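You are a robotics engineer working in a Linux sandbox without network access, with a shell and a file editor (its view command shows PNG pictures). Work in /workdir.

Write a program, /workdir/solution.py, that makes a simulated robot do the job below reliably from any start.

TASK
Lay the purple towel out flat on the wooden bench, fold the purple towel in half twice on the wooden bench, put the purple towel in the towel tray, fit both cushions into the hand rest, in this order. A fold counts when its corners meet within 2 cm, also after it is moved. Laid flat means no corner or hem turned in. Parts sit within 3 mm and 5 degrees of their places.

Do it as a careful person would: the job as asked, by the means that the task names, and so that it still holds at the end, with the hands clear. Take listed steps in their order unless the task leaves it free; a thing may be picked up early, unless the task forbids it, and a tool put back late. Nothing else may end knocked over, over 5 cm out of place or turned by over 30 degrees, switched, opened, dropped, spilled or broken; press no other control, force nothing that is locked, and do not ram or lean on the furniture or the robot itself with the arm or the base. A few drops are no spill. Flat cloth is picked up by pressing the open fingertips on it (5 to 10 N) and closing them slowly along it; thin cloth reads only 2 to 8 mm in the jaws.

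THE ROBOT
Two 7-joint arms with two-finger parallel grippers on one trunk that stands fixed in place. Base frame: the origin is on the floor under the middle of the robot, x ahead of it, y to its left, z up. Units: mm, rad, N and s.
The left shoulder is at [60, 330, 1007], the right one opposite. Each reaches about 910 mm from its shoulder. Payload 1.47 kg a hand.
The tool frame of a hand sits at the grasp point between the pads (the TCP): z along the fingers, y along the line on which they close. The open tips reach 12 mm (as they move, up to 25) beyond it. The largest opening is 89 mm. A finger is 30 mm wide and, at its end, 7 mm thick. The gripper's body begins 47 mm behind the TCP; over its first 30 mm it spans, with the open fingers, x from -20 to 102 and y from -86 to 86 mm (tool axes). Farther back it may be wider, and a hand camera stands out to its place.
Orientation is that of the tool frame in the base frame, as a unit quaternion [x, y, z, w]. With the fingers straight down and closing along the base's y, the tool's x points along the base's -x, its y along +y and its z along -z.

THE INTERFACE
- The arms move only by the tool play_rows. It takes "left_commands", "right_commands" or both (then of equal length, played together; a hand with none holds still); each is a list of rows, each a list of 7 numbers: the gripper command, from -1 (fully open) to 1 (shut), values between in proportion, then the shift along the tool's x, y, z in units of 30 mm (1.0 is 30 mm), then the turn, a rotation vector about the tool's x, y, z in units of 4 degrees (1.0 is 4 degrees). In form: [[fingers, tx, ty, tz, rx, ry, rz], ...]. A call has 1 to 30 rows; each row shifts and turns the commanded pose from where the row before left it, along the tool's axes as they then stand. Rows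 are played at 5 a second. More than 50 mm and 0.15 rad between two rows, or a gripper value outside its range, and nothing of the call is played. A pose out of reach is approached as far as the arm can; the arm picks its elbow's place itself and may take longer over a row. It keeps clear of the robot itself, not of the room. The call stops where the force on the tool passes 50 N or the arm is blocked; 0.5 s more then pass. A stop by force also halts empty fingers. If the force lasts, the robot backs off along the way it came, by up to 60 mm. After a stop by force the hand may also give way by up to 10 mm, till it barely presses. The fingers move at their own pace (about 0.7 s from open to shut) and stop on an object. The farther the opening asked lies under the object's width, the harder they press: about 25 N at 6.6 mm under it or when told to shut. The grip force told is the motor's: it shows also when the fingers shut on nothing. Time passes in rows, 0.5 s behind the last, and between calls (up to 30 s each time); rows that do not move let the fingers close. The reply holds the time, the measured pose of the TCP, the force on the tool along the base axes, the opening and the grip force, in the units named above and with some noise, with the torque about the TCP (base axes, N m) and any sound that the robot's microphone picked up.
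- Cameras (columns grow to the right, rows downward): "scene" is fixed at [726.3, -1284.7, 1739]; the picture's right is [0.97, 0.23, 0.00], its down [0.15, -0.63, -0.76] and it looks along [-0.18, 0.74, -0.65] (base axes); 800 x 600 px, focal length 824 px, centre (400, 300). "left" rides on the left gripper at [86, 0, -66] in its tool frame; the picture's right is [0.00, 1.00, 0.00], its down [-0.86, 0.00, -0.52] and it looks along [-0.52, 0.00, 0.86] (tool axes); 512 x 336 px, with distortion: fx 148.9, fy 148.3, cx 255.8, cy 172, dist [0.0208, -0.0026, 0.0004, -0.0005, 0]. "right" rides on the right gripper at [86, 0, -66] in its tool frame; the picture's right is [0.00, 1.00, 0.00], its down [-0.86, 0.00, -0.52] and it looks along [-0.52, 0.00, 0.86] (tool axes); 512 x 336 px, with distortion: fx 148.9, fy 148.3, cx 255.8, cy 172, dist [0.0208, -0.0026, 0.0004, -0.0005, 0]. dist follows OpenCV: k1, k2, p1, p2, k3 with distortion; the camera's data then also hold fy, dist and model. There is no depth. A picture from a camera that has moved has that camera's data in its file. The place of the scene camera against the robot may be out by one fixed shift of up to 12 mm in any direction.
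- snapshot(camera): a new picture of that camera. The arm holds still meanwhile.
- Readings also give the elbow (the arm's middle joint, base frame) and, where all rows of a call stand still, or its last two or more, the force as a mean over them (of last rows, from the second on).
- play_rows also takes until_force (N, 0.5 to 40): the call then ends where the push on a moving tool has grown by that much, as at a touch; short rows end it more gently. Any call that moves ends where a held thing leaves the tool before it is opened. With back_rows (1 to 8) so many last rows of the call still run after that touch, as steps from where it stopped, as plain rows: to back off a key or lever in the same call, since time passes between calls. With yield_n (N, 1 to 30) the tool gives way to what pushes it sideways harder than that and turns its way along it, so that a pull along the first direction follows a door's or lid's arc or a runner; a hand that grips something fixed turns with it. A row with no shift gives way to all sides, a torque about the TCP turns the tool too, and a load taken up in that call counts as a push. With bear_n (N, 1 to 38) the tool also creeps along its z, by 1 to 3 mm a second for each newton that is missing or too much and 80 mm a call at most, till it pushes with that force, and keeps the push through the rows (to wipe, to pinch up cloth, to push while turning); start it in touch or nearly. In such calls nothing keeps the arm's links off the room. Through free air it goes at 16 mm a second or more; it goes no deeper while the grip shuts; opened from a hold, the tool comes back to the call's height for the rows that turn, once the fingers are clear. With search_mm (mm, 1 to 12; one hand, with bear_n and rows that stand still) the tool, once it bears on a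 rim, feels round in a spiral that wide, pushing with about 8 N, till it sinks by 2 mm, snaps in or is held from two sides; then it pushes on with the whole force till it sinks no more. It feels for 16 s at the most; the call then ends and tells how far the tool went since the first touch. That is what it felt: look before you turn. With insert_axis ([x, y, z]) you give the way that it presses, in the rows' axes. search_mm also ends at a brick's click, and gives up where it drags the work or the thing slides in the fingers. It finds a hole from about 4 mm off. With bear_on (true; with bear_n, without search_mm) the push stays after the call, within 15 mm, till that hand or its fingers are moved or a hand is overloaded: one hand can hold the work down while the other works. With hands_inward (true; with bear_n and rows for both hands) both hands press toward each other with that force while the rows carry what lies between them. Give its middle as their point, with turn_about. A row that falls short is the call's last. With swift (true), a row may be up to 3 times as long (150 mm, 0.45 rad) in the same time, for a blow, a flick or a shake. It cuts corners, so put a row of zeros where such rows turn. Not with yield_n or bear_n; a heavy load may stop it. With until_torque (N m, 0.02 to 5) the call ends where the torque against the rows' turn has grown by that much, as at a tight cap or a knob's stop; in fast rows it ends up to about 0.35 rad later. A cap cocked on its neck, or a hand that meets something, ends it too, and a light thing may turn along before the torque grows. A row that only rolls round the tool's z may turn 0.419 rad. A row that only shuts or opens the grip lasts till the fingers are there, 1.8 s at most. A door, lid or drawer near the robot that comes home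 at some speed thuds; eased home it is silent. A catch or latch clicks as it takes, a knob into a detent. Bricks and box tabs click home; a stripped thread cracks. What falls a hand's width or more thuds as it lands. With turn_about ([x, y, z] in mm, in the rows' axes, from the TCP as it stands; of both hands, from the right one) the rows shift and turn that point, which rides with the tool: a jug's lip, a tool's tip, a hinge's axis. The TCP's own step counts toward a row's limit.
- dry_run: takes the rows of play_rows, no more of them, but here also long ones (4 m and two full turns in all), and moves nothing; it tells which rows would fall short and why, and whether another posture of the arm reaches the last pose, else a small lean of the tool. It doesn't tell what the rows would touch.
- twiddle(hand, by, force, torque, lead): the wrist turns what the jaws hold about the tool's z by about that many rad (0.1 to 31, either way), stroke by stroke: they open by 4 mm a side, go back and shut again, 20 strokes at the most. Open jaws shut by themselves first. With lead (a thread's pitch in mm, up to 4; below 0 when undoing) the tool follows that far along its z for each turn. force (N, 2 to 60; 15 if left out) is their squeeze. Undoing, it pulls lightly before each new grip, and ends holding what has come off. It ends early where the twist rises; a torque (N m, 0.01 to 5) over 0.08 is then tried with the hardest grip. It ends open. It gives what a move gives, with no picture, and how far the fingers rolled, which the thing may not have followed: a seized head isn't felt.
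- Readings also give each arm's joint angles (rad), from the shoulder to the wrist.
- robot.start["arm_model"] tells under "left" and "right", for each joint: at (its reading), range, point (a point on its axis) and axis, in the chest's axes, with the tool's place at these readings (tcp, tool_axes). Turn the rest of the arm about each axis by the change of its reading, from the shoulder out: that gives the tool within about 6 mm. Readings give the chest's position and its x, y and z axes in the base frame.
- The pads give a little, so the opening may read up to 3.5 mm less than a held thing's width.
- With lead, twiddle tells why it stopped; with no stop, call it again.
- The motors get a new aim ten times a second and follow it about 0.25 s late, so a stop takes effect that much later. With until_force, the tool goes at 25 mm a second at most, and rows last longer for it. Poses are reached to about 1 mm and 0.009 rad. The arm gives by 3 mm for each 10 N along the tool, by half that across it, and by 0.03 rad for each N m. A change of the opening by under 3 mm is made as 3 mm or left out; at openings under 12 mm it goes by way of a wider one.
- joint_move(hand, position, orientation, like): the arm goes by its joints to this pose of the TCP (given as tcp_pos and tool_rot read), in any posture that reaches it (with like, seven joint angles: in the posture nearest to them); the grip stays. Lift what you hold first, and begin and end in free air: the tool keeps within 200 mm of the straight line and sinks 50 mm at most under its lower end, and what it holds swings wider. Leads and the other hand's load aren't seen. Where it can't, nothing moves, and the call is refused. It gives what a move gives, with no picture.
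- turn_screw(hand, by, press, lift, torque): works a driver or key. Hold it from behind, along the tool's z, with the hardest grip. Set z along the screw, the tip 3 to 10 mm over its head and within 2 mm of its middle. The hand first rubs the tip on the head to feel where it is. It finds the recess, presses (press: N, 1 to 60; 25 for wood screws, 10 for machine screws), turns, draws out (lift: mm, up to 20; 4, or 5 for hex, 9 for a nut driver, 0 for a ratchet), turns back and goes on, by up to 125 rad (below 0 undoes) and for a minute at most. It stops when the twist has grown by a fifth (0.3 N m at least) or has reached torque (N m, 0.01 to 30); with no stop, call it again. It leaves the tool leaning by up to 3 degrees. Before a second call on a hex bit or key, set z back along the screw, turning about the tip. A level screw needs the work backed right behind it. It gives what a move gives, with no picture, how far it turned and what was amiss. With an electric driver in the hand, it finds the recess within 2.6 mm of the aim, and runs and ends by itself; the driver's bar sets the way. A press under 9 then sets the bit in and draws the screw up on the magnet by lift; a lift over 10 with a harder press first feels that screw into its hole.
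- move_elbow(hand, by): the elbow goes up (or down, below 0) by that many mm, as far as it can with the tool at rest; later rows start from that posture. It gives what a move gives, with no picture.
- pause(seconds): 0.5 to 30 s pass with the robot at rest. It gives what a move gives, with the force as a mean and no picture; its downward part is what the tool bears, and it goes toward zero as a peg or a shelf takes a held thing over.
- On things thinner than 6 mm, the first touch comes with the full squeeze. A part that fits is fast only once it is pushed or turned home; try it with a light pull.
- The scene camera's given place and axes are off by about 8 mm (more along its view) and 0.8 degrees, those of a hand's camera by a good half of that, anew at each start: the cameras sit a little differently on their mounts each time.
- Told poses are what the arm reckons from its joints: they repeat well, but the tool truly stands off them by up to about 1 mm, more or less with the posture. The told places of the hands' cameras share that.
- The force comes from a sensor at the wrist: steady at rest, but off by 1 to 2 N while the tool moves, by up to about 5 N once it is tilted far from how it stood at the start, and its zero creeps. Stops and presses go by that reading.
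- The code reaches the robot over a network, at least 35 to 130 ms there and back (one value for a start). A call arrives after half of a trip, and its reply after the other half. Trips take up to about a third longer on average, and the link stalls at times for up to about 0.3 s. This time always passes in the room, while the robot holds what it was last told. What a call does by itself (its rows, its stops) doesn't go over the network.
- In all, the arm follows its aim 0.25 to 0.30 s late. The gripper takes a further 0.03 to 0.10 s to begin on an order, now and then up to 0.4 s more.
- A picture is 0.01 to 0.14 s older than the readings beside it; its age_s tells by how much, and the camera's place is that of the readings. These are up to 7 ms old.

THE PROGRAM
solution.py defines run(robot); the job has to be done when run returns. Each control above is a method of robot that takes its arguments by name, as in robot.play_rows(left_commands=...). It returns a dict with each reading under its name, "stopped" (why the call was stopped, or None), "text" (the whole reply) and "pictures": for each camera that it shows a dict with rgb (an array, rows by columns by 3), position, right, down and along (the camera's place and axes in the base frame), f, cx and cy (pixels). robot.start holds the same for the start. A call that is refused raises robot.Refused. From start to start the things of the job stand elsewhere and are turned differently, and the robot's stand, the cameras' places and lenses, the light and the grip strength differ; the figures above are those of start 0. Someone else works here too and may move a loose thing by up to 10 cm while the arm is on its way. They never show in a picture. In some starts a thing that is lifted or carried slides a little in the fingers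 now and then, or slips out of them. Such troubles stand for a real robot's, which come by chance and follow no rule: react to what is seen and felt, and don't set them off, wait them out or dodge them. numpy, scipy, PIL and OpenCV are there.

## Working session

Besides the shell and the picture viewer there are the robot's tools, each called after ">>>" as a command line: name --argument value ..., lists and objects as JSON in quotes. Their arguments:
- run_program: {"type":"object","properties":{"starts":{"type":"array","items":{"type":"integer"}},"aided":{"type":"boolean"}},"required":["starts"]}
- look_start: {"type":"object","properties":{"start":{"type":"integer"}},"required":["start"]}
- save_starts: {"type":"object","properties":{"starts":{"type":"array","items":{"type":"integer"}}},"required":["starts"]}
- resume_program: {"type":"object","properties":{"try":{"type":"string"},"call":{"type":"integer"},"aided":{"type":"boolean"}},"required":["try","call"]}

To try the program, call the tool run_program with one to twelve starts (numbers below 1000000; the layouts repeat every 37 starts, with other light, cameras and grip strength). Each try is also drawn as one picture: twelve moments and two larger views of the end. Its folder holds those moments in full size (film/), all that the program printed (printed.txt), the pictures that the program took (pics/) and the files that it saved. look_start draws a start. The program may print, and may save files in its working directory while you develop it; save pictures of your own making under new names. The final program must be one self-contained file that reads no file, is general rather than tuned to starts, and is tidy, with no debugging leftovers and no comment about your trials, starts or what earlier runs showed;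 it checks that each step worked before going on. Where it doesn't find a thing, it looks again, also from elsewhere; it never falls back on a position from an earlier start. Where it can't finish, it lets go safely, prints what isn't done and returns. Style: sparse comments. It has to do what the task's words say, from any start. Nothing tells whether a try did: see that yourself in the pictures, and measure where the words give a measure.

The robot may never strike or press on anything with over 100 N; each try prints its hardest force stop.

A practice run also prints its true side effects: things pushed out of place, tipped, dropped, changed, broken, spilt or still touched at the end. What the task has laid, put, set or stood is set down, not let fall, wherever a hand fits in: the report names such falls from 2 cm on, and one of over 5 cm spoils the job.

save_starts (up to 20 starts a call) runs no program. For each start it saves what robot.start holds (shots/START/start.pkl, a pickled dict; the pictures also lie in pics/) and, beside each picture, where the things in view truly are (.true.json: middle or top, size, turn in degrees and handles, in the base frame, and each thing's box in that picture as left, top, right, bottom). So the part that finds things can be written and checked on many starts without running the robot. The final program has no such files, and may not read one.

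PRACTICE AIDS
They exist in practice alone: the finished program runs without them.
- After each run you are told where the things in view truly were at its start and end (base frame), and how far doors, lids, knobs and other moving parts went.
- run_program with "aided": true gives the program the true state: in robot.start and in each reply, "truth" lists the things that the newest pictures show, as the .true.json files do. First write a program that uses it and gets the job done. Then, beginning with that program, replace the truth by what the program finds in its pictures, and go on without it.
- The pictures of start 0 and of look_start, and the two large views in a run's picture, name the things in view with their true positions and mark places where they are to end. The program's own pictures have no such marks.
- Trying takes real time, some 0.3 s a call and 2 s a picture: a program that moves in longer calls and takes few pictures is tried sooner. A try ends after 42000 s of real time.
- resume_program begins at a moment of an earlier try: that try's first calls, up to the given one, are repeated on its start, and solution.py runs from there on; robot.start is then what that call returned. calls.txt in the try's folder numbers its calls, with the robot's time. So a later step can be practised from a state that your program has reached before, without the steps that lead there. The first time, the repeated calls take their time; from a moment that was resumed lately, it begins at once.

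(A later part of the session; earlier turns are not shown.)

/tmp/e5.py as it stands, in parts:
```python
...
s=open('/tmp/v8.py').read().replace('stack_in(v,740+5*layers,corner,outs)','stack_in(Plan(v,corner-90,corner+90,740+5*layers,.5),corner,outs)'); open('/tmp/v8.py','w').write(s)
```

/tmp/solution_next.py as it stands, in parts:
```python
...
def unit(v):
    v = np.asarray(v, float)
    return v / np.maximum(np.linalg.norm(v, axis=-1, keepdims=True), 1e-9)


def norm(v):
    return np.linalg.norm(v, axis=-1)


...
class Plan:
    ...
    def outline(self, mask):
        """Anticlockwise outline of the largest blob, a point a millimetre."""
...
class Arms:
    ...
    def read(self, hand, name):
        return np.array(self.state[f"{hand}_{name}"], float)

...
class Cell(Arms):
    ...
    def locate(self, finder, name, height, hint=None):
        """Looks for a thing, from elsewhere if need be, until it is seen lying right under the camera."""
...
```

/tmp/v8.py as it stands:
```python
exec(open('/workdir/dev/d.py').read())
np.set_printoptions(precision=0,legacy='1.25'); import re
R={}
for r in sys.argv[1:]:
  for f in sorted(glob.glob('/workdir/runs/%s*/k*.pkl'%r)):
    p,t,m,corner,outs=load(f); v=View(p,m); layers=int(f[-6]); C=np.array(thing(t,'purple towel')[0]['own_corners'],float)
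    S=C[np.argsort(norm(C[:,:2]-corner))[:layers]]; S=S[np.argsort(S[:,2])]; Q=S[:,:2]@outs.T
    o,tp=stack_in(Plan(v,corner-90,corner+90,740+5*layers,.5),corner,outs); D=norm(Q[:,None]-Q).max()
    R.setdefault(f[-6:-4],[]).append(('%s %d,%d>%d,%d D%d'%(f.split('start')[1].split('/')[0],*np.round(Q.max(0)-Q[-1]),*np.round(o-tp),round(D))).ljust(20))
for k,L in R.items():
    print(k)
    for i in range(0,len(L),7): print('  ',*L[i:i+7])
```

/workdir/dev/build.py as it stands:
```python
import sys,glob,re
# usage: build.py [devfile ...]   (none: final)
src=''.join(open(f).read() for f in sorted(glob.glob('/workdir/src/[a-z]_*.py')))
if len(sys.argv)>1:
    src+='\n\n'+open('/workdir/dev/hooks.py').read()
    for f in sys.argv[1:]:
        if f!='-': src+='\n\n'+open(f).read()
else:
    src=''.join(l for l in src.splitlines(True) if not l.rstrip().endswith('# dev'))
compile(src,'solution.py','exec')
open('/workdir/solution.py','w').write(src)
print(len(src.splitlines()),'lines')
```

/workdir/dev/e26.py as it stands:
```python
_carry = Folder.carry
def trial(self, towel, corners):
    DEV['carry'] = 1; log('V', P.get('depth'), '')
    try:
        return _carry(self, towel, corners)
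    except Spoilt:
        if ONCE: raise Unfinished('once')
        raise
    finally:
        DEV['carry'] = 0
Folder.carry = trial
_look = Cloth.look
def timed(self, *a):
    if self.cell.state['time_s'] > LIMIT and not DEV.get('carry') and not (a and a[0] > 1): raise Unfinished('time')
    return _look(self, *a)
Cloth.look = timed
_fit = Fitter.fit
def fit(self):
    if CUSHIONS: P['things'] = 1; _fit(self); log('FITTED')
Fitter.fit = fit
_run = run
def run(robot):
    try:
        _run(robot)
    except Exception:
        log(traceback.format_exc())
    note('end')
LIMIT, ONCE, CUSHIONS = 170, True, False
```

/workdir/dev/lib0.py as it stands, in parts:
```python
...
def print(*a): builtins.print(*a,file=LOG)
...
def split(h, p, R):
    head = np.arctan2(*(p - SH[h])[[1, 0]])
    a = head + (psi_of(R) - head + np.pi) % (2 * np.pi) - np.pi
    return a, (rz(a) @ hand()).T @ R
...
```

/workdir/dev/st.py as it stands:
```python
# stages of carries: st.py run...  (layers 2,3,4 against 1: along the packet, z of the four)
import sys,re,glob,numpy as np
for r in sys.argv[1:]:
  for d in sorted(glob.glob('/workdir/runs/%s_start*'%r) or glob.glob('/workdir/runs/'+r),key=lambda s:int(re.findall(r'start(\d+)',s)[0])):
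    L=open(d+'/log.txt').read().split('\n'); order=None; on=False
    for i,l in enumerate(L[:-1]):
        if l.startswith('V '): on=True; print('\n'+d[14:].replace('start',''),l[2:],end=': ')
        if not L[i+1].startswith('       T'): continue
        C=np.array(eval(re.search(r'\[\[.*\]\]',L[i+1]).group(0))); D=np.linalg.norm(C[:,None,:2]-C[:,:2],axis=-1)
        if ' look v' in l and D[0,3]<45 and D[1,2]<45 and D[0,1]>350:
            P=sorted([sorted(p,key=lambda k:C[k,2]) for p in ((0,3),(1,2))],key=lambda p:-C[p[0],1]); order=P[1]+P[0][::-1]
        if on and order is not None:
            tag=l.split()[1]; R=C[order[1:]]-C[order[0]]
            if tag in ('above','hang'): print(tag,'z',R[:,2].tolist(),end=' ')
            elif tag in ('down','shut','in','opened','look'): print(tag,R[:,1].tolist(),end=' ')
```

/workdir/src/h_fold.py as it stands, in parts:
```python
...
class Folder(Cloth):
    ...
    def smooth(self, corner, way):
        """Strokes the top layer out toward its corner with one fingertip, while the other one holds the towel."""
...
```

```bash
cd /workdir && python3 /tmp/st2.py 059; python3 /tmp/v8.py 059; for s in 100 101 103 105 106 107 108 109 21 24; do echo == $s; grep -a 'check right 4\|inside\|spoilt' runs/059_start$s/log.txt | cut -c1-150; done; cat /tmp/st2.py
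```

```text
059 21 | 11/ -3  3-13 | 11/ -4  4-12 |  8/ -8  5 -8 | 10/ -5  9 -5 |  9/ -7  7  2 | 10/ -5  1-11 |  9/ -6  1-11 |17 None 
059 24 |  5/ -1  3-16 |  6/ -2  3-14 |  4/ -2  3 -8 |  5/ -1  3 -5 |  5/ -3  3 -4 |  5/ -3  0-17 |  5/ -4  0-16 |22 None 
059 100 |  4/ -1  1 -7 |  6/ -2  2 -5 |  5/ -2  3  5 |  6/ -0  4  7 |  6/ -2  5 11 |  6/ -3  2  1 |  5/ -3  2  2 |20 None 
059 101 |  6/ -2 -7 -5 |  6/ -3 -6 -4 |  4/ -4 -2  1 |  4/ -3  0  2 |  6/ -6  4  7 |  5/ -7  1 -1 |  4/ -8  1 -1 |16 None 
059 103 |  0/  5 -3  1 | -0/  5 -4  3 |  1/  6 -2 10 |  1/  6  1 12 |  1/  3  2 14 |  0/  2 -0  3 |  0/  3 -1  3 |17 None 
059 105 |  7/ -2  5 -8 |  8/ -2  6 -7 |  6/ -2  7  1 |  6/ -2 10  6 |  4/ -3 11 12 |  1/ -7  8 -3 | -0/ -7  6 -1 |22 None 
059 106 |  7/  1  1 -4 |  6/  1  2 -6 |  6/  0  2 -2 |  6/  1  4 -4 |  8/ -0  4  1 |  8/ -1  1-13 |  7/ -1  1-13 |17 None 
059 107 |  7/ -4  2 -4 |  6/ -4  4 -4 |  6/ -4  7 -1 |  6/ -2  9  5 |  5/ -4 11 14 |  3/ -5  7  0 |  3/ -6  6  2 |14 None 
059 108 |  4/ -2 -2 -4 |  4/ -2 -2 -6 |  3/ -2  0 -2 |  4/ -2  2 -1 | -1/  0  5 -1 | -3/ -3 -0-21 | -3/ -4  1-18 |22 None 
059 109 |  4/  0 -3 -4 |  5/  1 -4 -3 |  5/  0 -1 -2 |  4/  2  1  0 |  7/ -2  3  6 |  5/ -4 -1-14 |  6/ -5 -0-14 |19 None 
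2l
   100 8,0>0,0 D12      101 9,0>0,0 D10      103 9,0>0,0 D9       105 7,0>0,0 D13      106 5,0>0,0 D5       107 8,0>0,0 D13      108 6,0>0,0 D8      
   109 8,0>0,0 D10      21 0,15>0,0 D19      23 12,0>0,0 D18      24 2,0>0,0 D12       9 0,10>0,0 D12      
2r
   100 0,1>0,1 D4       101 0,3>0,3 D8       103 1,0>0,0 D5       105 0,0>0,0 D7       106 0,0>0,0 D6       107 0,2>0,3 D7       108 0,2>0,2 D4      
   109 0,0>0,0 D6       21 0,5>0,2 D12       23 0,4>0,4 D10       24 0,2>0,0 D6        9 0,4>0,1 D8        
4l
   100 12,8>13,6 D14    101 12,14>12,7 D18   103 12,2>14,0 D12    105 15,7>16,0 D17    106 12,3>10,6 D13    107 12,6>14,2 D14    108 15,8>13,7 D16   
   109 11,7>12,1 D12    21 5,13>12,9 D16     23 14,10>16,1 D16    24 10,16>0,14 D19    9 15,13>20,2 D19    
4r
   100 20,2>20,3 D20    100 17,4>16,6 D17    101 15,9>14,8 D16    103 17,0>17,0 D17    105 22,2>20,2 D22    105 19,3>18,2 D19    106 9,15>0,18 D17   
   107 14,0>14,2 D14    108 6,22>10,22 D22   109 4,19>0,17 D19    21 12,15>0,14 D17    24 12,21>0,20 D22   
== 100
* inside [-37.9 -28.6] [-5.  -8.6]
* check right 4 [19.5  3. ] 16.0
* inside [-36.6 -28. ] [-4.7 -9. ]
* check right 4 [15.   5.5] 13.5
== 101
* inside [-36.4 -37.9] [-1.6 -1. ]
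* check right 4 [14.5  7.5] 14.5
== 103
* inside [-32.4 -31.7] [ 5.7 -5.6]
* check right 4 [17.   0.5] 15.5
== 105
* inside [-27.5 -38.7] [-0.3  2.8]
* check right 4 [20.   1.5] 16.0
* inside [-27.7 -39.3] [-0.4  1. ]
* check right 4 [17.  2.] 15.0
== 106
* inside [-34.4 -32.1] [-4.6 -7.6]
* check right 4 [ 0.  17.5] 0.0
== 107
* inside [-37.1 -32. ] [-3.3 -0.6]
* check right 4 [14.  2.] 12.5
== 108
* inside [-27.2 -32. ] [8.4 1.8]
* check right 4 [10. 22.] 0.0
== 109
* inside [-36.6 -39.4] [3.4 3.3]
* check right 4 [ 0. 17.] 0.0
* inside [-23.5  -3. ] [-6.9 28.5]
== 21
* inside [-35.5 -30.5] [5.2 8.6]
* check right 4 [ 0. 14.] 0.0
* inside [-19.   23.5] [-11.1  41.6]
== 24
* inside [-35.9 -28.9] [ -4.  -10.6]
* check right 4 [ 0.  20.5] 0.0
* inside [-27.  16.] [  2.6 -38.7]
import sys,glob,re,ast,numpy as np
def ray(a): return np.array([np.cos(np.radians(a)),np.sin(np.radians(a))])
for r in sys.argv[1:]:
  for f in sorted(glob.glob('/workdir/runs/%s_start*/log.txt'%r),key=lambda f:int(f.split('start')[1].split('/')[0])):
    L=open(f).read().split('\n'); s=f.split('start')[1].split('/')[0]
    def T(i): return np.array(ast.literal_eval(re.search(r'T (\[\[.*\]\])',L[i]).group(1)),float)
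    for i,l in enumerate(L):
        if not l.startswith('V '): continue
        js=[k for k in range(i) if ' T [[' in L[k]]
        if not js: continue
        C=T(js[-1]); a=int(np.argmin(C[:,2])); o=[a,3-a,(3-a)^1,a^1]
        def show(C,ang):
            B=np.array([ray(ang),ray(ang-90)]); Q=C[o,:2]@B.T; D=np.linalg.norm(Q[:,None]-Q,axis=-1).max()
            return '%3.0f/%3.0f%3.0f%3.0f'%(np.diff(Q[:,0])[0],*np.diff(Q[:,1])),D
        out=[r+' %2s'%s,show(C,-90)[0]]; t0=None
        for k in range(i+1,len(L)):
            m=re.match(r'\[\d+\] (\w+) .* r \[([^\]]*)\].* w([\d.]+)',L[k])
            if L[k].startswith('* check'): break
            if not m or ' T [[' not in L[k+1]: continue
            t=float(m.group(2).split()[3]); t0=t if t0 is None else t0
            if m.group(1) in ('shut','turned','gate','over','in','released'): sh,D=show(T(k+1),-90+t-t0); out.append(sh)
            if m.group(1)=='released': out.append('%.0f %s'%(D,l[2:12])); break
        print(' |'.join(out))
```

```bash
cd /workdir && sed -n '/^V\| V /,$p' runs/059_start106/log.txt | cut -c1-220 | head -40; diff /tmp/src_044/h_fold.py src/h_fold.py
```

```text
V None 
* raise right 7 0.44
[124] down t=226.2 wall=1404 r [513.2 -91.9 760.   88.8  -7.9   0.2] sw2 F[ 0.5 -0.6  3.6] w88.8 g0
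       T [[407, -146, 768], [405, -147, 743], [404, -154, 749], [403, -158, 758]] open 0.27 top 773
[126] shut t=233.2 wall=1513 r [488.  -90.8 770.5  88.7 -26.7   1. ] sw0 F[-1.6 -0.5  5.9] w17.6 g24
       T [[404, -147, 766], [401, -148, 743], [400, -154, 749], [398, -158, 756]] open 0.22 top 796
[127] turned t=237.8 wall=1598 r [ 511.7 -125.7  786.8   -9.9    2.4   12. ] sw7 F[-0.2  0.1 -0.4] w14.8 g19
       T [[444, -57, 764], [443, -57, 743], [437, -56, 749], [433, -53, 755]] open 0.20 top 819
[128] gate t=240.7 wall=1646 r [ 370.  -297.1  819.3  -10.    -2.   -12. ] sw5 F[0.  0.1 0.4] w14.4 g18
       T [[310, -242, 763], [311, -244, 743], [305, -242, 749], [301, -237, 754]] open 0.17 top 847
[129] over t=243.3 wall=1692 r [ 369.9 -446.2  818.6  -10.    -2.   -12. ] sw9 F[0.  0.1 0.1] w14.4 g18
       T [[309, -389, 768], [308, -394, 747], [300, -393, 752], [296, -388, 758]] open 0.17 top 846
[130] in t=245.6 wall=1735 r [ 365.7 -517.8  777.2  -10.1    5.6   33.4] sw27 F[-0.4  1.   0.8] w14.0 g17
       T [[312, -430, 769], [312, -416, 747], [304, -416, 753], [302, -415, 760]] open 0.22 top 810
[131] opened t=248.2 wall=1767 r [ 362.3 -534.7  770.2  -10.1    1.9   11. ] sw14 F[0.  0.5 1.2] w76.0 g1
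       T [[312, -428, 769], [312, -414, 747], [304, -414, 753], [302, -413, 760]] open 0.24 top 785
[132] released t=249.5 wall=1778 r [ 362.9 -535.2  840.   -10.1    1.8   10.9] sw13 F[-0.5 -0.5 -0.5] w75.6 g0
       T [[311, -428, 769], [311, -414, 747], [304, -414, 753], [302, -413, 760]] open 0.25 top 781
* raise right 19 -1.88
[138] look v08 area 0.22 [([306, -546], 0.06), ([486, -552], 0.23), ([499, -414], 0.81), ([311, -410], 0.34)]
       T [[311, -428, 769], [311, -414, 747], [304, -414, 753], [302, -413, 760]] open 0.25 top 781
* inside [-34.4 -32.1] [-4.6 -7.6]
* check right 4 [ 0.  17.5] 0.0
[142] smoothed t=268.1 wall=1847 r [ 336.6 -490.9  774.    11.8   -0.6    2.4] sw0 F[ 0.  -0.7  2.2] w86.3 g1
       T [[328, -366, 799], [321, -387, 753], [314, -386, 761], [313, -378, 767]] open 0.23 top 799
* raise right 11 0.58
* raise right 5 -0.32
[161] end t=293.4 wall=1911
       T [[331, -365, 800], [322, -387, 755], [314, -385, 763], [316, -369, 767]] open 0.24 top 800
12a13,17
> def lean_for(step, openings):
>     """The hand's lean at which the inner fingertip stands this much higher than the outer one."""
>     return np.degrees(np.arcsin(np.minimum(step / (openings + 7), 0.57)))
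> 
> 
29,30c34,35
<         for opening, lean in np.broadcast(openings, np.radians(leans)):
<             tips = raised(pivot - inward * opening / 2 * np.cos(lean), floor + (7 + opening / 2) * np.sin(lean))
---
>         for opening, level, lean in np.broadcast(openings, floor, np.radians(leans)):
>             tips = raised(pivot - inward * opening / 2 * np.cos(lean), level + (7 + opening / 2) * np.sin(lean))
141,142c146,148
<         firm, light = np.degrees(np.arcsin(np.minimum([[13], [16]] / (openings + 7), 0.57)))
<         stations = self.scoop(pivot, inward, turn, openings, cell.top - 1, firm)
---
>         # The outer finger rises a little on its way, so that the lower crease rides up into the jaws as well.
>         rise = np.interp(openings, [30, 50, 68], [0, 9, 0])
>         stations = self.scoop(pivot, inward, turn, openings, cell.top - 1 + rise, lean_for(13 - rise, openings))
166c172,173
<         stations = self.scoop(goal, turned(inward, swing), turn + swing, openings, cell.top + 6, light)[:1:-1]
---
>         openings = openings[:1:-1]
>         stations = self.scoop(goal, turned(inward, swing), turn + swing, openings, cell.top + 6, lean_for(16, openings))
169c176
<         cell.trace({"right": stations}, openings[:1:-1])
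---
>         cell.trace({"right": stations}, openings)
176a184,194
>     def smooth(self, corner, way):
>         """Strokes the top layer out toward its corner with one fingertip, while the other one holds the towel."""
>         cell, openings, pivot = self.cell, np.linspace(14, 86, 8), corner - 86 * way
>         turn = wrist_turn("right", pivot, bearing(way) + 90, near=45)
>         stations = self.scoop(pivot, -way, turn, openings, cell.top + 23, lean_for(-3, openings))
>         cell.jaws["right"] = openings[0]
>         if cell.move({"right": [shifted(stations[0], [0, 0, 40]), stations[0]]}, 12):
>             cell.trace({"right": stations}, openings)
>         note("smoothed")  # dev
>         cell.shift(["right"], [0, 0, 35], 15)
> 
178,193c196,218
<         """The towel has to lie inside the tray, with its corners still together."""
<         self.tray = tray = self.cell.locate(tray_in, "towel tray", 300, self.tray.middle)[0]
<         keep_pic("tray")  # dev
<         towel, outs = self.look(4), ray(wrap(tray.turn, 180) + np.array([180, 90]))
<         note("inside", np.abs(tray.own(towel.line)).max(0) - TRAY[:2] / 2, tray.own(towel.middle))  # dev
<         if (np.abs(tray.own(towel.line)) > TRAY[:2] / 2 - 4).any():
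<             raise Spoilt
<         corner = towel.quad()[0][0] + 15 * outs[0]
<         plan = self.peer("right", 125, corner, 4)
<         outer, top = stack_in(plan, corner, outs)
<         # A layer that stops well short of the long hem shows only farther in.
<         farther = np.subtract(*layer_ends(plan, corner, outs, 0, top[1] - 25))
<         keep("k%03d_4r" % DEV["calls"], (DEV["pic"], DEV["truth"], self.cell.mount["right"], corner, outs))  # dev
<         note("check", "right", 4, outer - top, farther)  # dev
<         if norm((outer - top) / (19, 14)) > 1 or farther > 19:
<             raise Spoilt
---
>         """The towel has to lie inside the tray with its corners together; a top layer that crept back is smoothed."""
>         for smoothed in (False, True):
>             self.tray = tray = self.cell.locate(tray_in, "towel tray", 300, self.tray.middle)[0]
>             keep_pic("tray")  # dev
>             towel, outs = self.look(4), ray(wrap(tray.turn, 180) + np.array([180, 90]))
>             note("inside", np.abs(tray.own(towel.line)).max(0) - TRAY[:2] / 2, tray.own(towel.middle))  # dev
>             if (np.abs(tray.own(towel.line)) > TRAY[:2] / 2 - 4).any():
>                 break
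>             corner = towel.quad()[0][0] + 15 * outs[0]
>             plan = self.peer("right", 125, corner, 4)
>             outer, top = stack_in(plan, corner, outs)
>             # A layer that stops well short of the long hem shows only farther in, and a small step hardly at all.
>             farther = np.subtract(*layer_ends(plan, corner, outs, 0, top[1] - 25))
>             stagger = np.maximum(outer - top, (max(farther, 8), 0))
>             keep("k%03d_4r" % DEV["calls"], (DEV["pic"], DEV["truth"], self.cell.mount["right"], corner, outs))  # dev
>             note("check", "right", 4, outer - top, farther)  # dev
>             excess = norm(stagger / (17.5, 14))
>             if excess <= 1:
>                 return
>             if smoothed or excess > 1.7:
>                 break
>             self.smooth(corner + (top - (16, 20)) @ outs, unit(stagger ** 2 @ outs))
>         raise Spoilt
198c223
<         for _ in range(110):
---
>         for _ in range(120):
```

```bash
cd /workdir && cat /tmp/st.py; python3 /tmp/st.py 059; ls runs | sed 's/_start.*//' | uniq -c | tail -22
```

```text
import sys,glob,re,ast,numpy as np
def ray(a): return np.array([np.cos(np.radians(a)),np.sin(np.radians(a))])
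for r in sys.argv[1:]:
  for f in sorted(glob.glob('/workdir/runs/%s_start*/log.txt'%r),key=lambda f:int(f.split('start')[1].split('/')[0])):
    L=open(f).read().split('\n'); s=f.split('start')[1].split('/')[0]
    def T(i): return np.array(ast.literal_eval(re.search(r'T (\[\[.*\]\])',L[i]).group(1)),float)
    for i,l in enumerate(L):
        if not l.startswith('V '): continue
        js=[k for k in range(i) if ' T [[' in L[k]]
        if not js: continue
        C=T(js[-1]); a=int(np.argmin(C[:,2])); o=[a,3-a,(3-a)^1,a^1]
        def show(C,ang):
            B=np.array([ray(ang),ray(ang-90)]); Q=C[o,:2]@B.T; D=np.linalg.norm(Q[:,None]-Q,axis=-1).max()
            return '%3.0f%3.0f%3.0f/%3.0f%3.0f%3.0f'%(*np.diff(Q[:,0]),*np.diff(Q[:,1])),D
        out=[r+' %2s'%s,show(C,-90)[0]]; t0=None
        for k in range(i+1,len(L)):
            m=re.match(r'\[\d+\] (\w+) .* r \[([^\]]*)\].* w([\d.]+)',L[k])
            if L[k].startswith('* check'): break
            if not m or ' T [[' not in L[k+1]: continue
            t=float(m.group(2).split()[3]); t0=t if t0 is None else t0
            if m.group(1) in ('turned','over','released'): sh,D=show(T(k+1),-90+t-t0); out.append(sh)
            if m.group(1)=='released': out.append('%.0f %s'%(D,l[2:12])); break
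        print(' |'.join(out))
059 21 | 11  2 -4/ -3  3-13 |  8  4-11/ -8  5 -8 |  9  7-14/ -7  7  2 |  9  6-14/ -6  1-11 |17 None 
059 24 |  5  6-10/ -1  3-16 |  4  7-22/ -2  3 -8 |  5  8-16/ -3  3 -4 |  5  3-15/ -4  0-16 |22 None 
059 100 |  4  7-12/ -1  1 -7 |  5  7-17/ -2  3  5 |  6  7-17/ -2  5 11 |  5  4-20/ -3  2  2 |20 None 
059 101 |  6  9-12/ -2 -7 -5 |  4  7-12/ -4 -2  1 |  6  7-14/ -6  4  7 |  4  5-15/ -8  1 -1 |16 None 
059 103 |  0  6-12/  5 -3  1 |  1  4-13/  6 -2 10 |  1  6-14/  3  2 14 |  0  3-17/  3 -1  3 |17 None 
059 105 |  7  0-15/ -2  5 -8 |  6  5-18/ -2  7  1 |  4  7-19/ -3 11 12 | -0  3-22/ -7  6 -1 |22 None 
059 106 |  7  4-12/  1  1 -4 |  6  4-11/  0  2 -2 |  8  5-13/ -0  4  1 |  7  2-11/ -1  1-13 |17 None 
059 107 |  7  7-12/ -4  2 -4 |  6  8-11/ -4  7 -1 |  5 11-14/ -4 11 14 |  3  5-14/ -6  6  2 |14 None 
059 108 |  4  5-15/ -2 -2 -4 |  3  5-14/ -2  0 -2 | -1  9-10/  0  5 -1 | -3  6-11/ -4  1-18 |22 None 
059 109 |  4  7-11/  0 -3 -4 |  5  6-13/  0 -1 -2 |  7  6-12/ -2  3  6 |  6  3 -7/ -5 -0-14 |19 None 
     12 036
     12 037
      1 038
      1 040
     12 041
     12 042
     12 043
     12 044
      1 046
      1 047
      1 048
      1 049
      1 050
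      1 051
      1 052
      1 053
      1 054
      1 055
      1 056
      1 057
      1 058
     12 059
```

```bash
cd /workdir && cat src/g_cloth.py | sed -n 1,260p
```

```text
class Bite:
    """A pinch at the cloth's edge: the inner finger stands depth inside it, the outer one just off it."""

    def __init__(self, edge, inward, depth, lean=0.0):
        self.still, self.lean = inward, inward * lean
        self.opening = depth + 11
        self.start = edge + inward * (depth - self.opening / 2)
        self.spot = edge + inward * (depth - 2)
        self.turn = bearing(inward) + 90

    def astride(self, tip, depth):
        """Sets the fingers down on both sides of a tip instead."""
        self.start = self.spot = tip.point - depth * tip.out
        self.still, self.turn = np.zeros(2), self.turn - 90


class Cloth:
    """Finds the towel and lays it out flat."""

    def __init__(self, cell):
        self.cell = cell
        self.middle = np.array([460.0, 200.0])
        self.tray = None
        self.held_at = []
        self.missed = []
        self.heaped = True
        self.spreads = []
        self.loose = None
        self.layered = False

    def look(self, layers=1):
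        cell, height = self.cell, 380 if layers == 1 else 300
        for _ in range(5):
            aim = np.clip(self.middle, (420, -550), (600, 200))
            towel = towel_in(cell.look(HANDS[int(aim[1] < -130)], aim, height), cell.top + 5 * layers, self.tray)
            if towel is None:
                self.middle, height = np.array([500.0, -400 if aim[1] > -130 else 100]), 400
                continue
            self.middle = (towel.line.min(0) + towel.line.max(0)) / 2
            if (np.abs(np.clip(self.middle, (420, -550), (600, 200)) - aim) < (60, 170)).all():
                note_towel(towel)  # dev
                return towel
        raise Unfinished("the towel is not in sight")

    def pinch(self, bites, layers=1, light=False):
        """Presses the open fingertips on the cloth and sweeps its edge up; lets go again unless every hand holds some.

        A light pinch tends to take only the top one of several layers.
        """
        cell, sides = self.cell, {hand: bite.still for hand, bite in bites.items()}
        force, rows = (2, 10) if light and not self.missed else (5 + 2 * layers, 5)
        note("force", force)  # dev
        for hand, bite in bites.items():
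            cell.jaws[hand] = opening = bite.opening
        if cell.travel({hand: cell.over(b.start, 8 + 4 * layers + 0.4 * norm(b.lean), b.turn, b.lean)
                        for hand, b in bites.items()}):
            cell.grip(bites, *[opening] * rows, bear_n=force)
            note("press")  # dev
            close_up(bites, "press", layers)  # dev
            cell.sweep(sides, opening, 0, bear_n=force)
            note("shut")  # dev
            close_up(bites, "shut", layers)  # dev
        missed = [bite.spot for hand, bite in bites.items() if not 5 * layers - 3 < cell.width(hand) < 25]
        self.missed = self.missed[-3:] + missed if missed else []
        if missed:
            self.let_go(sides)
        return not missed

    def holds(self, hands):
        return all(self.cell.width(hand) > 1.2 for hand in hands)

    def let_go(self, sides):
        """Opens away from the side on which the cloth lies."""
        self.cell.sweep(sides, min(map(self.cell.width, sides)), 50)
        note("opened")  # dev
        self.cell.shift(sides, [0, 0, 75], 26)
        note("released")  # dev

    def misses(self, tip):
        return sum(norm(tip.point - 25 * tip.out - spot) < 25 for spot in self.missed)

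    def strain(self, hand, tip):
        """How much the arm falls short of a tip with its fingers upright."""
        return max(12 - slack(hand, self.cell.over(tip.point - 13 * tip.out, 106, 0)), 0)

    def reaches(self, hand, tip):
        return self.strain(hand, tip) < 42

    def in_tray(self, point):
        return self.tray is not None and self.tray.gap(point) < 25

    def bite(self, hand, tip):
        """A narrow tip is taken astride, and so is one that the hand has to lean toward; a miss changes the way."""
        if self.in_tray(tip.point):
            return Bite(tip.point - 87 * tip.out, tip.out, 45)
        bite = Bite(tip.point, -tip.out, 45)
        bite.lean = self.cell.stretched(hand, bite.start, 106, 0)[4:]
        narrow, far = tip.grade < 0.3 and tip.angle < 82, bite.lean @ tip.out > 4
        if tip.slant >= 45 and (narrow or far) != (self.misses(tip) % 2 == 1):
            bite.astride(tip, 13 if narrow else 18)
        return bite

    def lane(self, hand):
        """The two ends of the stretch along which one hand trails the towel."""
        y = self.cell.place[1]
        return np.array([[460, 240], [470, y - 200]] if hand == "left" else [[460, y - 200], [480, 70]])

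    def drag(self, towel, tip):
        """Pulls the heap out along the bench by one tip; anything else is hung out by it first."""
        cell, hand = self.cell, "left" if self.reaches("left", tip) and tip.point[1] > -235 else "right"
        bite, (origin, goal) = self.bite(hand, tip), self.lane(hand)
        direct = self.heaped and hand == "left" and min(towel.middle[1], bite.spot[1]) > goal[1] + 150
        pull = unit(goal - (towel.middle if direct else origin))
        swing = wrap(bearing(pull) - bearing(tip.out))
        bite.turn += wrist_turns({hand: [(bite.spot, bite.turn), (goal, bite.turn + swing)]})[hand]
        note("drag", hand, bite.spot, goal, round(bite.turn), round(swing), bite.still.any(), direct)  # dev
        self.held_at = []
        if not self.pinch({hand: bite}, light=self.layered):
            return
        self.spreads, self.loose = [], None
        if direct:
            way = [(bite.spot + 0.15 * (goal - bite.spot), 60, 0.3), (goal - 40 * pull, 60, 1), (goal, 10, 1)]
            cell.move({hand: [cell.stretched(hand, p, z, bite.turn + swing * part) for p, z, part in way]}, 35)
        else:
            above = [460, np.clip(towel.middle[1], -150, 240) if hand == "left" else min(towel.middle[1], -50)]
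            cell.move({hand: cell.stretched(hand, above, 400, bite.turn + swing / 2)}, 35)
            self.trail(hand, bite.turn + swing)
        note("dragged")  # dev
        self.heaped = False
        self.held_at = [cell.at(hand)[:2] + pull * 20] if self.holds([hand]) and tip.grade > 0.3 else []
        self.middle = goal - 170 * pull
        self.let_go({hand: -pull * norm(bite.still)})

    def trail(self, hand, turn):
        """Lets the towel hang free from one hand, then lays it down across the bench."""
        cell, (origin, goal) = self.cell, self.lane(hand)
        way = [(1, 490), (1, 455), (0.35, 175), (0.1, 70), (0, 10)]
        if self.holds([hand]):
            cell.move({hand: [cell.stretched(hand, goal + back * (origin - goal), z, turn) for back, z in way]}, 35)

    def spread(self, towel, tips, length):
        """Lifts a hem by two places, pulls it taut and lays the towel down away from the robot."""
        cell, tips, drop = self.cell, dict(zip(HANDS, tips)), LONG * SHORT / length
        angle, end = 0, cell.place + (110, 0)
        if length != LONG:
            # The towel is laid aslant, so that both hands can get at a long hem next.
            angle, end = 20, np.array([535 + 0.55 * drop, cell.place[1] / 3 - 4 + 0.2 * drop])
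        left, right = (tip.point for tip in tips.values())
        flips = length != DIAGONAL and (towel.middle - left) @ across(left - right) < 0
        bites, swings, stations = {hand: self.bite(hand, tip) for hand, tip in tips.items()}, {}, {}
        span = min(norm(bites["left"].spot - bites["right"].spot) + 5, length - 65)
        for hand, side in SIDE.items():
            tip, bite = tips[hand], bites[hand]
            out = angle + side * (180 - tip.slant if flips else tip.slant)
            swings[hand] = wrap(out - bearing(tip.out)) + side * 2 * tip.slant * flips
            way = cell.place + side * span / 2 * ray(angle + 90) - bite.spot
            stations[hand] = [(bite.spot + way * part, bite.turn + swings[hand] * part) for part in (0, 0.5, 1)]
        for hand, extra in wrist_turns(stations).items():
            bites[hand].turn += extra
        note("spread", [(b.spot, round(b.turn), round(swings[h]), b.still.any(), tips[h].slant) for h, b in bites.items()], length, flips)  # dev
        self.held_at, self.spreads = [], self.spreads + [length]
        if not self.pinch(bites, light=self.layered):
            return

        def station(hand, span, back, aside, height, part):
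            spot = end + turned(np.array([-back, aside + SIDE[hand] * span / 2]), angle)
            lean = -ray(angle) * max(height - 35, 0) / 11
            return cell.stretched(hand, spot, height, bites[hand].turn + swings[hand] * part, lean)

        def through(span, *stops, **options):
            cell.move({hand: [station(hand, span, *stop) for stop in stops] for hand in HANDS}, **options)
            return self.holds(HANDS)

        # A hem held by one corner only is drawn toward that corner, so that its loose end trails out.
        toward, last = np.sign(tips["left"].slant - tips["right"].slant), 0
        if toward:
            last = np.clip(end[1] + toward * (LONG - 50 - span) / 2, -span / 2 - 10, span / 2 + 10) - end[1]
        first = last - 90 * toward
        hanging = (drop + 40, first, drop + 10, 0.8)
        held = through(span, hanging, step=40)
        note("lifted")  # dev
        held = held and through(span + 40 if toward else length - 35, hanging, step=5, until_force=3)
        note("taut")  # dev
        span = norm(cell.at("left")[:2] - cell.at("right")[:2]) - 6
        landing = [(drop + 30, first, drop - 30, 0.9)]
        if length == LONG and len(self.spreads) > 2:
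            # The lower hem is brushed over the bench, so that it can't tuck under again.
            landing = [(drop + 80, first, drop - 20, 0.9), (drop - 40, first, drop - 75, 0.9)]
        if held:
            through(span, *landing, (75, last - 30 * toward, 35, 1), (0, last, 11, 1), step=25)
        note("laid")  # dev
        self.middle = cell.place
        holding = [hand for hand in HANDS if self.holds([hand])]
        if len(holding) == 1 and cell.at(holding[0])[2] > cell.top + 90:
            hand, other = holding[0], HANDS[holding[0] == "left"]
            cell.jaws[other] = OPEN
            cell.move({other: cell.parked(other)})
            self.trail(hand, cell.at(hand)[3])
            return self.let_go({hand: np.subtract(*self.lane(hand))})
        outward = {hand: ray(angle + side * tips[hand].slant) for hand, side in SIDE.items()}
        self.held_at = [cell.at(hand)[:2] + 25 * outward[hand] for hand in holding if tips[hand].slant >= 45]
        self.let_go({hand: -outward[hand] * norm(bites[hand].still) for hand in HANDS})

    def just_held(self, tip):
        return max([1 - norm(tip.point - p) / 150 for p in self.held_at if norm(tip.point - p) < 45], default=0)

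    def trust(self, tip):
        return max(tip.grade, 0.4 * self.just_held(tip)) * 0.7 ** self.misses(tip)

    def edges(self, towel):
        """Pairs of places on one hem, with that hem's length and how much a spread by them promises."""
        for a in (tip for tip in towel.tips if tip.sure > 0.3):
            for b, length in product(towel.tips, (LONG, SHORT)):
                gap, seen = norm(a.point - b.point), a.runs[a.side(length)]
                at_fold = abs(seen - gap) < 25 and seen < length - 30 and b.grade < 0.4
                if 0.65 * length < gap < length + 15 and not at_fold:
                    worth = 1 if length == LONG else 0.1 if self.spreads[-1:] == [SHORT] else 0.6
                    likely = max(self.trust(b), 0.5 * (seen > length - 30 and b.angle < 140) * 0.7 ** self.misses(b))
                    if b.sure > 0.3 and (a.white == b.white) != (length == SHORT):
                        likely *= 0.3
                    facing = a.points_at(b, length, 28) * (1 - b.sure * (1 - b.points_at(a, length, 35)))
                    yield a, b, length, worth * self.trust(a) * likely * facing * min(gap / (length - 30), 1) ** 2
            if 250 < a.runs[a.long] < LONG - 15:
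                b = a.hem_end(towel.line, LONG if towel.area > 0.65 * LONG * SHORT else 225)
                gap = norm(a.point - b.point)
                doubts = self.misses(b) + max(len(self.spreads) - 1, 0)
                yield a, b, LONG, self.trust(a) * 0.7 ** doubts * (gap > 215) * (0.04 + gap / 1700)

    def diagonals(self, towel):
        """The two ends of a towel that was hung out by a corner."""
        for a, b in combinations(towel.tips, 2):
            gap = norm(a.point - b.point)
            if gap > 400 and not self.spreads and not self.misses(a) + self.misses(b) > 1:
                yield a.end(b), b.end(a), DIAGONAL, gap / 1000

    def best_edge(self, pairs):
        best, choice = 0.07, None
        for a, b, length, score in pairs:
            for tips in ((a, b), (b, a)):
                room = elbow_room(*(tip.point - 30 * tip.out for tip in tips))
                merit = score * (1 - max(map(self.strain, HANDS, tips)) / 100)
                if merit > best and room > 140 and all(map(self.reaches, HANDS, tips)):
                    best, choice = merit, (tips, length)
        return choice

    def best_tip(self, towel):
        def merit(tip):
            offset, doubt = tip.point - towel.middle, 0.7 ** self.misses(tip)
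            if self.loose is not None:
                return (1 + offset @ self.loose / 200) * 0.8 ** self.misses(tip)
            if self.heaped and towel.area < 0.33 * LONG * SHORT:
                return (0.3 * tip.grade + offset @ ray(-15) / 100) * doubt
            return self.trust(tip) * (1 - 0.5 * self.just_held(tip)) + norm(offset) / 1000 * doubt

        tips = [tip for tip in towel.tips if any(self.reaches(hand, tip) for hand in HANDS)]
        if not tips:
            raise Unfinished("the towel is out of reach")
        return max(tips, key=merit)
```

```bash
cd /workdir && ls runs/043_start*/ | head -20; for r in 036 037 041 042 043; do f=$(ls -d runs/${r}_start*/ | head -1); echo $r; grep -h 'spots = \|depth, inset, short' $f/*.py 2>/dev/null; done; python3 /tmp/st.py 041 042 043
```

```text
runs/043_start1/:
c01_press1l.pkl
c02_press1r.pkl
c03_shut1l.pkl
c04_shut1r.pkl
c05_press2l.pkl
c06_shut2l.pkl
calls.txt
d091_2l.pkl
film
film.png
k074_2l.pkl
k076_2r.pkl
k096_4l.pkl
k124_4r.pkl
log.txt
mount.pkl
p01_tray.pkl
pics
printed.txt
036
    spots = rough.xy[parts[0]]
        spots = list(OVERVIEWS)
        cell, spots = self.cell, [self.rest.middle - (110, 0)] + OVERVIEWS
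037
    spots = rough.xy[parts[0]]
        spots = list(OVERVIEWS)
        cell, spots = self.cell, [self.rest.middle - (110, 0)] + OVERVIEWS
041
    spots = rough.xy[parts[0]]
        spots = list(OVERVIEWS)
        cell, spots = self.cell, [self.rest.middle - (110, 0)] + OVERVIEWS
042
    spots = rough.xy[parts[0]]
        spots = list(OVERVIEWS)
            spots = {"left": np.array([41, LONG / 2 - 29]), "right": np.array([29, 5 - LONG / 2])}
        cell, spots = self.cell, [self.rest.middle - (110, 0)] + OVERVIEWS
043
    spots = rough.xy[parts[0]]
        spots = list(OVERVIEWS)
            spots = {"left": np.array([38, LONG / 2 - 24.5]), "right": np.array([32, 9.5 - LONG / 2])}
        cell, spots = self.cell, [self.rest.middle - (110, 0)] + OVERVIEWS
041  0 |  7  3-10/  0  3 -1 |  6  3-14/ -0  1 -0 |  4  7-19/ -2  5 10 | -0  3-19/ -6  3  1 |19 None None
041  0 |  4  3-12/  2  2 -4 |  5  3-12/  2  2 -1 |  6  6-14/ -1  5  9 |  5  2-11/ -1  0 -4 |12 None None
041  3 |  1  6-12/  3 -6 -5 |  2  6-15/  3 -4  7 |  4  7-20/  5 -2 17 |  2  5-21/  4 -5  4 |21 None None
041  3 |  3  5-10/ -2  1 -1 |  1  4-11/ -3  2  2 | -7  6 -9/-25  2  5 | -3  3-10/-34 -1-11 |48 None None
041  6 |  3  4 -9/ -3  6 -7 |  4  5-21/ -3  7  6 |  5  9-21/ -1  6 13 |  5  4-23/ -4  5  3 |23 None None
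041  6 |  0 20-17/  5 -3 -5 |  0 18-23/  5 -1  6 |  5 20-20/  3  0 12 |  3 18-27/  3  0  3 |27 None None
041 10 |  6  5-11/  0 -1 -6 |  5  4-15/ -1  2  8 |  6  5-16/  1  7 14 |  4  2-16/  0  3  5 |17 None None
041 10 | 10  5-15/ -2 -3 -3 |  4  5-29/ -5 -4  6 |  2  8-26/-14 -3  8 |  5  7-33/-14 -6 -5 |33 None None
041 15 |  0  7-14/  6 -2 -4 |  2  5-15/  6 -0 -1 |  3  7-15/  3  7  4 |  2  1-15/  3  2 -4 |16 None None
041 17 |  8  5-10/  4 -1 -4 |  8  6-10/  4  1  1 | 11  7-14/  4  3  9 |  7  4-11/  2 -1 -5 |12 None None
041 28 | -1  9-12/  3  1  2 | -1  8-20/  5  3 13 |  1 10-18/  5  4 18 |  1  6-20/  3  1  7 |21 None None
041 28 |  0 22-16/  0 -1 -3 | -1 20-18/  0 -4  3 | -7 23-18/ -8 -1 14 | -7 19-22/-10 -3  7 |23 None None
041 33 |  5 10-13/  1  3 -6 |  6 10-10/ -1  4 -5 |  6 13-13/  2  2  9 |  4 10-13/  0  4 -2 |14 None None
041 54 |  6 10 -9/  0  2 -4 |  5 10-14/ -1  1  2 |  4 14-20/ -4  2 16 | -3 13-21/ -7  1  4 |21 None None
041 63 |  5  2 -8/  1  6  2 |  5  3-14/  0  6 -0 |  2  6-18/ -1  8  8 | -1  3-19/ -5  4  2 |19 None None
041 63 |  7  6-16/  0 -1 -3 |  6  7-15/ -2  4  1 |  6  8-14/ -5  7  7 |  6  3-13/ -6  2 -1 |13 None None
041 71 |  5  7-12/  2 -1 -3 |  5  5-14/  1  1  7 |  7  6-15/ -0  5 13 |  7  4-15/ -1 -0  2 |15 None None
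041 71 |  2  9-14/  1  1 -2 |  2 11-15/  1  1  6 |  3  9-14/ -2  8 13 |  2  1-14/ -4  2  4 |15 None None
042  1 | 10 10-15/ -1  1 -3 |  3 10-22/ -3  1 10 | -0 11-19/-12  1 11 |  2  5-19/-15  2 -2 |19 None 
042  2 | 14  2 -7/ -1  2-12 | 12  4-12/ -5  7 -4 | 14  5-14/ -4 10  3 | 13  2-14/ -4  6 -3 |15 None 
042  7 |  4  8 -6/ -2 -6  7 |  3  5-14/ -1 -7  9 | -0 12 -9/-19-11 12 |  2  9-16/-28-11  6 |41 None 
042  8 | 10  4 -8/ -2  6 -7 | 10  4-15/ -3  8  2 | 10  6-19/ -1 12  9 |  8  1-18/ -2  7 -1 |18 None 
042  9 |  7  5 -7/ -5  2 -4 |  4  4-13/ -6  1 -2 | -7  5 -8/-23  2 -1 | -1  0-12/-25  1 -8 |35 None 
042 11 | 12  0  0/ -2  2-10 |  9  2 -5/ -4  8 -7 | 11  3 -7/ -2 13  2 | 11 -2 -8/ -3  8 -7 |11 None 
042 12 |  7  7 -9/ -4  8 -7 |  7  6-12/ -4  9 -3 |  4 12-15/-12 12  7 |  4  7-16/-16  9 -4 |16 None 
042 13 |  8 17-19/  0 -4 -1 |  7 14-14/ -2-12  6 |  7 15-14/ -2 -2 13 |  7 14-16/ -3 -2  8 |21 None 
042 14 |  4  3 -3/ -3 -2  4 |  2  2-17/ -5 -1 19 |  4  4-18/-22  5 21 |  4  2-23/-26  1 19 |30 None 
042 16 | 10  6 -9/ -1  4 -3 | 10  7-15/ -5  4  8 | 11  9-18/ -2  7 10 | 10  6-20/ -3  3  5 |20 None 
043  1 |  9  1 -6/ -1  7 -9 |  7  4-14/ -3  9  7 | 10  5-13/ -0 14 12 |  9 -2-13/ -2 13  1 |21 78 
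043  9 |  5  6-11/  3  4 -6 |  7  5-12/  2  4 -6 |  6  6-10/ -5 10  8 |  5  2-10/ -8  5-11 |15 78 
043 14 |  2  8-13/ -2  1 -4 |  1  8-14/  1  2  4 |  1 15-16/ -0  4 14 | -1 10-17/ -3  2  0 |17 72 
043 18 |  5  5-14/ -3  8 -6 |  5  8-13/ -2 10  0 |  5 13-15/ -1 14  8 |  3  8-17/ -3  7 -0 |17 72 
043 21 |  8  4 -8/ -4 10 -6 |  8  6 -7/ -4 12 -8 | -1  9 -7/-12 15  1 | -2  3-10/-15 10 -4 |15 78 
043 23 | 10 -1 -4/ -2  5-10 |  8  1-12/ -5  6  1 | -0  4-15/-13 11  8 |  2 -2-16/-17  6 -0 |19 78 
043 24 |  4 11-11/  2  5 -5 |  5 12-11/  0  1  8 |  5 13-19/  5 18 15 |  2 10-20/  2 11  6 |21 72 
```

```bash
cd /workdir && cat > /tmp/mc.py <<'E'
import subprocess,re,numpy as np
rng=np.random.default_rng(0)
def load(*runs):
    out=[]
    for l in subprocess.run(['python3','/tmp/st.py',*runs],capture_output=True,text=True).stdout.splitlines():
        p=l.split('|')
        if len(p)<6: continue
        def f(s):
            a,b=s.split('/'); g=lambda t:[float(t[i:i+3]) for i in (0,3,6)]
            return np.array([np.cumsum([0]+g(a)),np.cumsum([0]+g(b))]).T
        out.append((f(p[1]),f(p[4])))
    return np.array(out)
def sim(data,du,dv,lim,floor=8,gain=3.5,n=300,stroke=True):
    X=np.repeat(data,n,0).copy()
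    N=np.cumsum(rng.normal(0,1,(len(X),4,2))*np.array([[0,0],[1.5,1.5],[2.5,3],[1.5,2]]),1)
    X+=N[:,None]; X[:,:,2:]+=(du,dv)
    B,A=X[:,0],X[:,1]
    # check after fold 2
    outer=B.max(1)+rng.normal(0,1.5,(len(X),2)); bottom=np.c_[np.minimum(B[:,0,0],B[:,1,0]),B[:,:2,1].max(1)]+rng.normal(0,2,(len(X),2))
    ok2=np.linalg.norm((outer-np.minimum(B[:,3],bottom))/(18,25),axis=1)<=1
    def meas(A,bias=0):
        m=A.max(1)-A[:,3]+rng.normal(0,(1.2,2),(len(A),2))-(bias,1); return np.maximum(m,(floor,0))
    m=meas(A,0.3); ex=np.linalg.norm(m/lim,axis=1); acc=ex<=1
    can=~acc&(np.linalg.norm((m-(5,0))/lim,axis=1)<=1)&stroke
    A2=A.copy(); A2[:,3,0]+=rng.normal(gain,1,len(A)); acc2=can&(np.linalg.norm(meas(A2,1.5)/lim,axis=1)<=1)
    F=np.where(acc[:,None,None],A,A2); D=np.linalg.norm(F[:,:,None]-F[:,None],axis=-1).max((1,2))
    a=ok2&(acc|acc2)
    return '%.2f/%4.1f%%'%(a.mean(),100*(D[a]>=20).mean())
for name,runs in (('no rise',('041','042','043')),('rise',('059',))):
    d=load(*runs); print(name,len(d))
    for lim in ((17.5,14),(17,14),(17,16),(16.5,15),(16,14),(17,18)):
        print(lim,' '.join('%s:%s'%((du,dv),sim(d,du,dv,np.array(lim))) for du,dv in ((0,2),(0,0),(0,-2),(0,-4),(-2,0),(-2,-2),(-4,-2),(2,-2))))
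E
python3 /tmp/mc.py; sed -n '/def locate/,/^$/p' src/f_cell.py; sed -n '/^def tray_in/,/^def /p' src/c_things.py
```

```text
no rise 35
(17.5, 14) (0, 2):0.54/11.1% (0, 0):0.51/ 7.8% (0, -2):0.48/ 5.8% (0, -4):0.42/ 4.3% (-2, 0):0.53/ 9.6% (-2, -2):0.49/ 6.4% (-4, -2):0.47/ 7.8% (2, -2):0.43/ 4.7%
(17, 14) (0, 2):0.52/ 9.9% (0, 0):0.50/ 7.1% (0, -2):0.46/ 4.4% (0, -4):0.41/ 2.8% (-2, 0):0.51/ 8.3% (-2, -2):0.48/ 5.4% (-4, -2):0.44/ 6.8% (2, -2):0.42/ 3.2%
(17, 16) (0, 2):0.53/10.0% (0, 0):0.51/ 6.7% (0, -2):0.48/ 4.5% (0, -4):0.44/ 3.0% (-2, 0):0.53/ 7.6% (-2, -2):0.49/ 5.6% (-4, -2):0.46/ 6.3% (2, -2):0.43/ 3.8%
(16.5, 15) (0, 2):0.50/ 8.8% (0, 0):0.49/ 5.7% (0, -2):0.45/ 4.2% (0, -4):0.41/ 2.3% (-2, 0):0.50/ 6.6% (-2, -2):0.46/ 4.1% (-4, -2):0.42/ 5.5% (2, -2):0.40/ 2.6%
(16, 14) (0, 2):0.48/ 8.0% (0, 0):0.45/ 5.5% (0, -2):0.41/ 3.1% (0, -4):0.37/ 2.0% (-2, 0):0.45/ 5.9% (-2, -2):0.42/ 3.2% (-4, -2):0.39/ 4.7% (2, -2):0.38/ 2.3%
(17, 18) (0, 2):0.54/ 9.5% (0, 0):0.53/ 6.7% (0, -2):0.50/ 4.7% (0, -4):0.46/ 2.9% (-2, 0):0.55/ 7.9% (-2, -2):0.51/ 5.8% (-4, -2):0.49/ 6.5% (2, -2):0.45/ 3.4%
rise 10
(17.5, 14) (0, 2):0.42/ 3.6% (0, 0):0.37/ 1.7% (0, -2):0.33/ 0.6% (0, -4):0.27/ 0.5% (-2, 0):0.39/ 2.0% (-2, -2):0.34/ 1.0% (-4, -2):0.31/ 2.1% (2, -2):0.29/ 0.9%
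(17, 14) (0, 2):0.40/ 1.8% (0, 0):0.36/ 1.3% (0, -2):0.31/ 0.4% (0, -4):0.27/ 0.4% (-2, 0):0.36/ 1.9% (-2, -2):0.33/ 1.3% (-4, -2):0.30/ 1.3% (2, -2):0.27/ 0.6%
(17, 16) (0, 2):0.46/ 2.0% (0, 0):0.40/ 1.9% (0, -2):0.34/ 0.5% (0, -4):0.29/ 0.5% (-2, 0):0.43/ 2.3% (-2, -2):0.37/ 1.0% (-4, -2):0.32/ 1.8% (2, -2):0.30/ 0.8%
(16.5, 15) (0, 2):0.42/ 2.0% (0, 0):0.36/ 0.6% (0, -2):0.30/ 0.1% (0, -4):0.27/ 0.3% (-2, 0):0.37/ 1.5% (-2, -2):0.32/ 1.0% (-4, -2):0.29/ 0.6% (2, -2):0.27/ 0.2%
(16, 14) (0, 2):0.36/ 1.4% (0, 0):0.32/ 0.9% (0, -2):0.27/ 0.2% (0, -4):0.22/ 0.0% (-2, 0):0.32/ 1.2% (-2, -2):0.27/ 0.1% (-4, -2):0.27/ 0.3% (2, -2):0.25/ 0.4%
(17, 18) (0, 2):0.51/ 3.3% (0, 0):0.47/ 1.8% (0, -2):0.38/ 1.0% (0, -4):0.31/ 0.9% (-2, 0):0.47/ 2.0% (-2, -2):0.40/ 1.4% (-4, -2):0.38/ 1.0% (2, -2):0.36/ 2.0%
    def locate(self, finder, name, height, hint=None):
        """Looks for a thing, from elsewhere if need be, until it is seen lying right under the camera."""
        spots = list(OVERVIEWS)
        for _ in range(len(spots) + 6):
            if hint is None and not spots:
                break
            view = self.look("right", spots.pop(0), 360) if hint is None else self.look("right", hint, height)
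            box = finder(view, self.top)
            if box is not None and hint is not None and norm(box.middle - hint) < 12:
                return box, view
            hint = None if box is None else box.middle
        raise Unfinished(f"the {name} is not in sight")

def tray_in(view, top):
    plan = Plan(view, (150, -900), (1000, 100), top + TRAY[2], 2.0)
    for box in boxes_in(plan, closed(opened(plan.grey, 1), 2), TRAY[2], 15000):
        if (np.abs(box.size - TRAY[:2]) < 22).all():
            plan = close_plan(view, box, top)
            box = Box(box.middle, box.turn, TRAY[:2], TRAY[2])
            return box.settled(plan, [(ndimage.gaussian_filter(plan.grey * 2.5, 3), 0, box.size / 2)])


def rest_in(view, top):
```

```bash
cd /workdir && python3 - <<'E'
exec(open('/tmp/ed.py').read())
p='src/h_fold.py'; s=open(p).read()
def rep(a,b):
    global s
    assert s.count(a)==1,a
    s=s.replace(a,b)
rep('''            self.tray = tray = self.cell.locate(tray_in, "towel tray", 300, self.tray.middle)[0]
            keep_pic''','''            try:
                self.tray = tray = self.cell.locate(tray_in, "towel tray", 300, self.tray.middle)[0]
            except Unfinished:
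                # A towel that lies over the rim hides the tray's outline.
                break
            keep_pic''')
rep('''            excess = norm(stagger / (17.5, 14))
            if excess <= 1:
                return
            if smoothed or excess > 1.7:
                break
            self.smooth(corner + (top - (16, 20)) @ outs, unit(stagger ** 2 @ outs))
''','''            if norm(stagger) <= 17:
                return
            if smoothed or norm(stagger - (5, 0)) > 17:
                break
            self.smooth(corner + (top - (16, 20)) @ outs, outs[0])
''')
rep('''Strokes the top layer out toward its corner with one fingertip''','''Strokes the top layer lengthwise toward its corner with one fingertip''')
rep('''while the other one holds the towel."""''','''while the other holds the towel."""''')
open(p,'w').write(s)
E
python3 dev/build.py && cp solution.py /tmp/solution_next.py; awk 'length>120' solution.py | wc -l; python3 dev/build.py dev/e26.py && python3 -c "import ast;ast.parse(open('solution.py').read())"
```

```text
1474 lines
0
1658 lines
```

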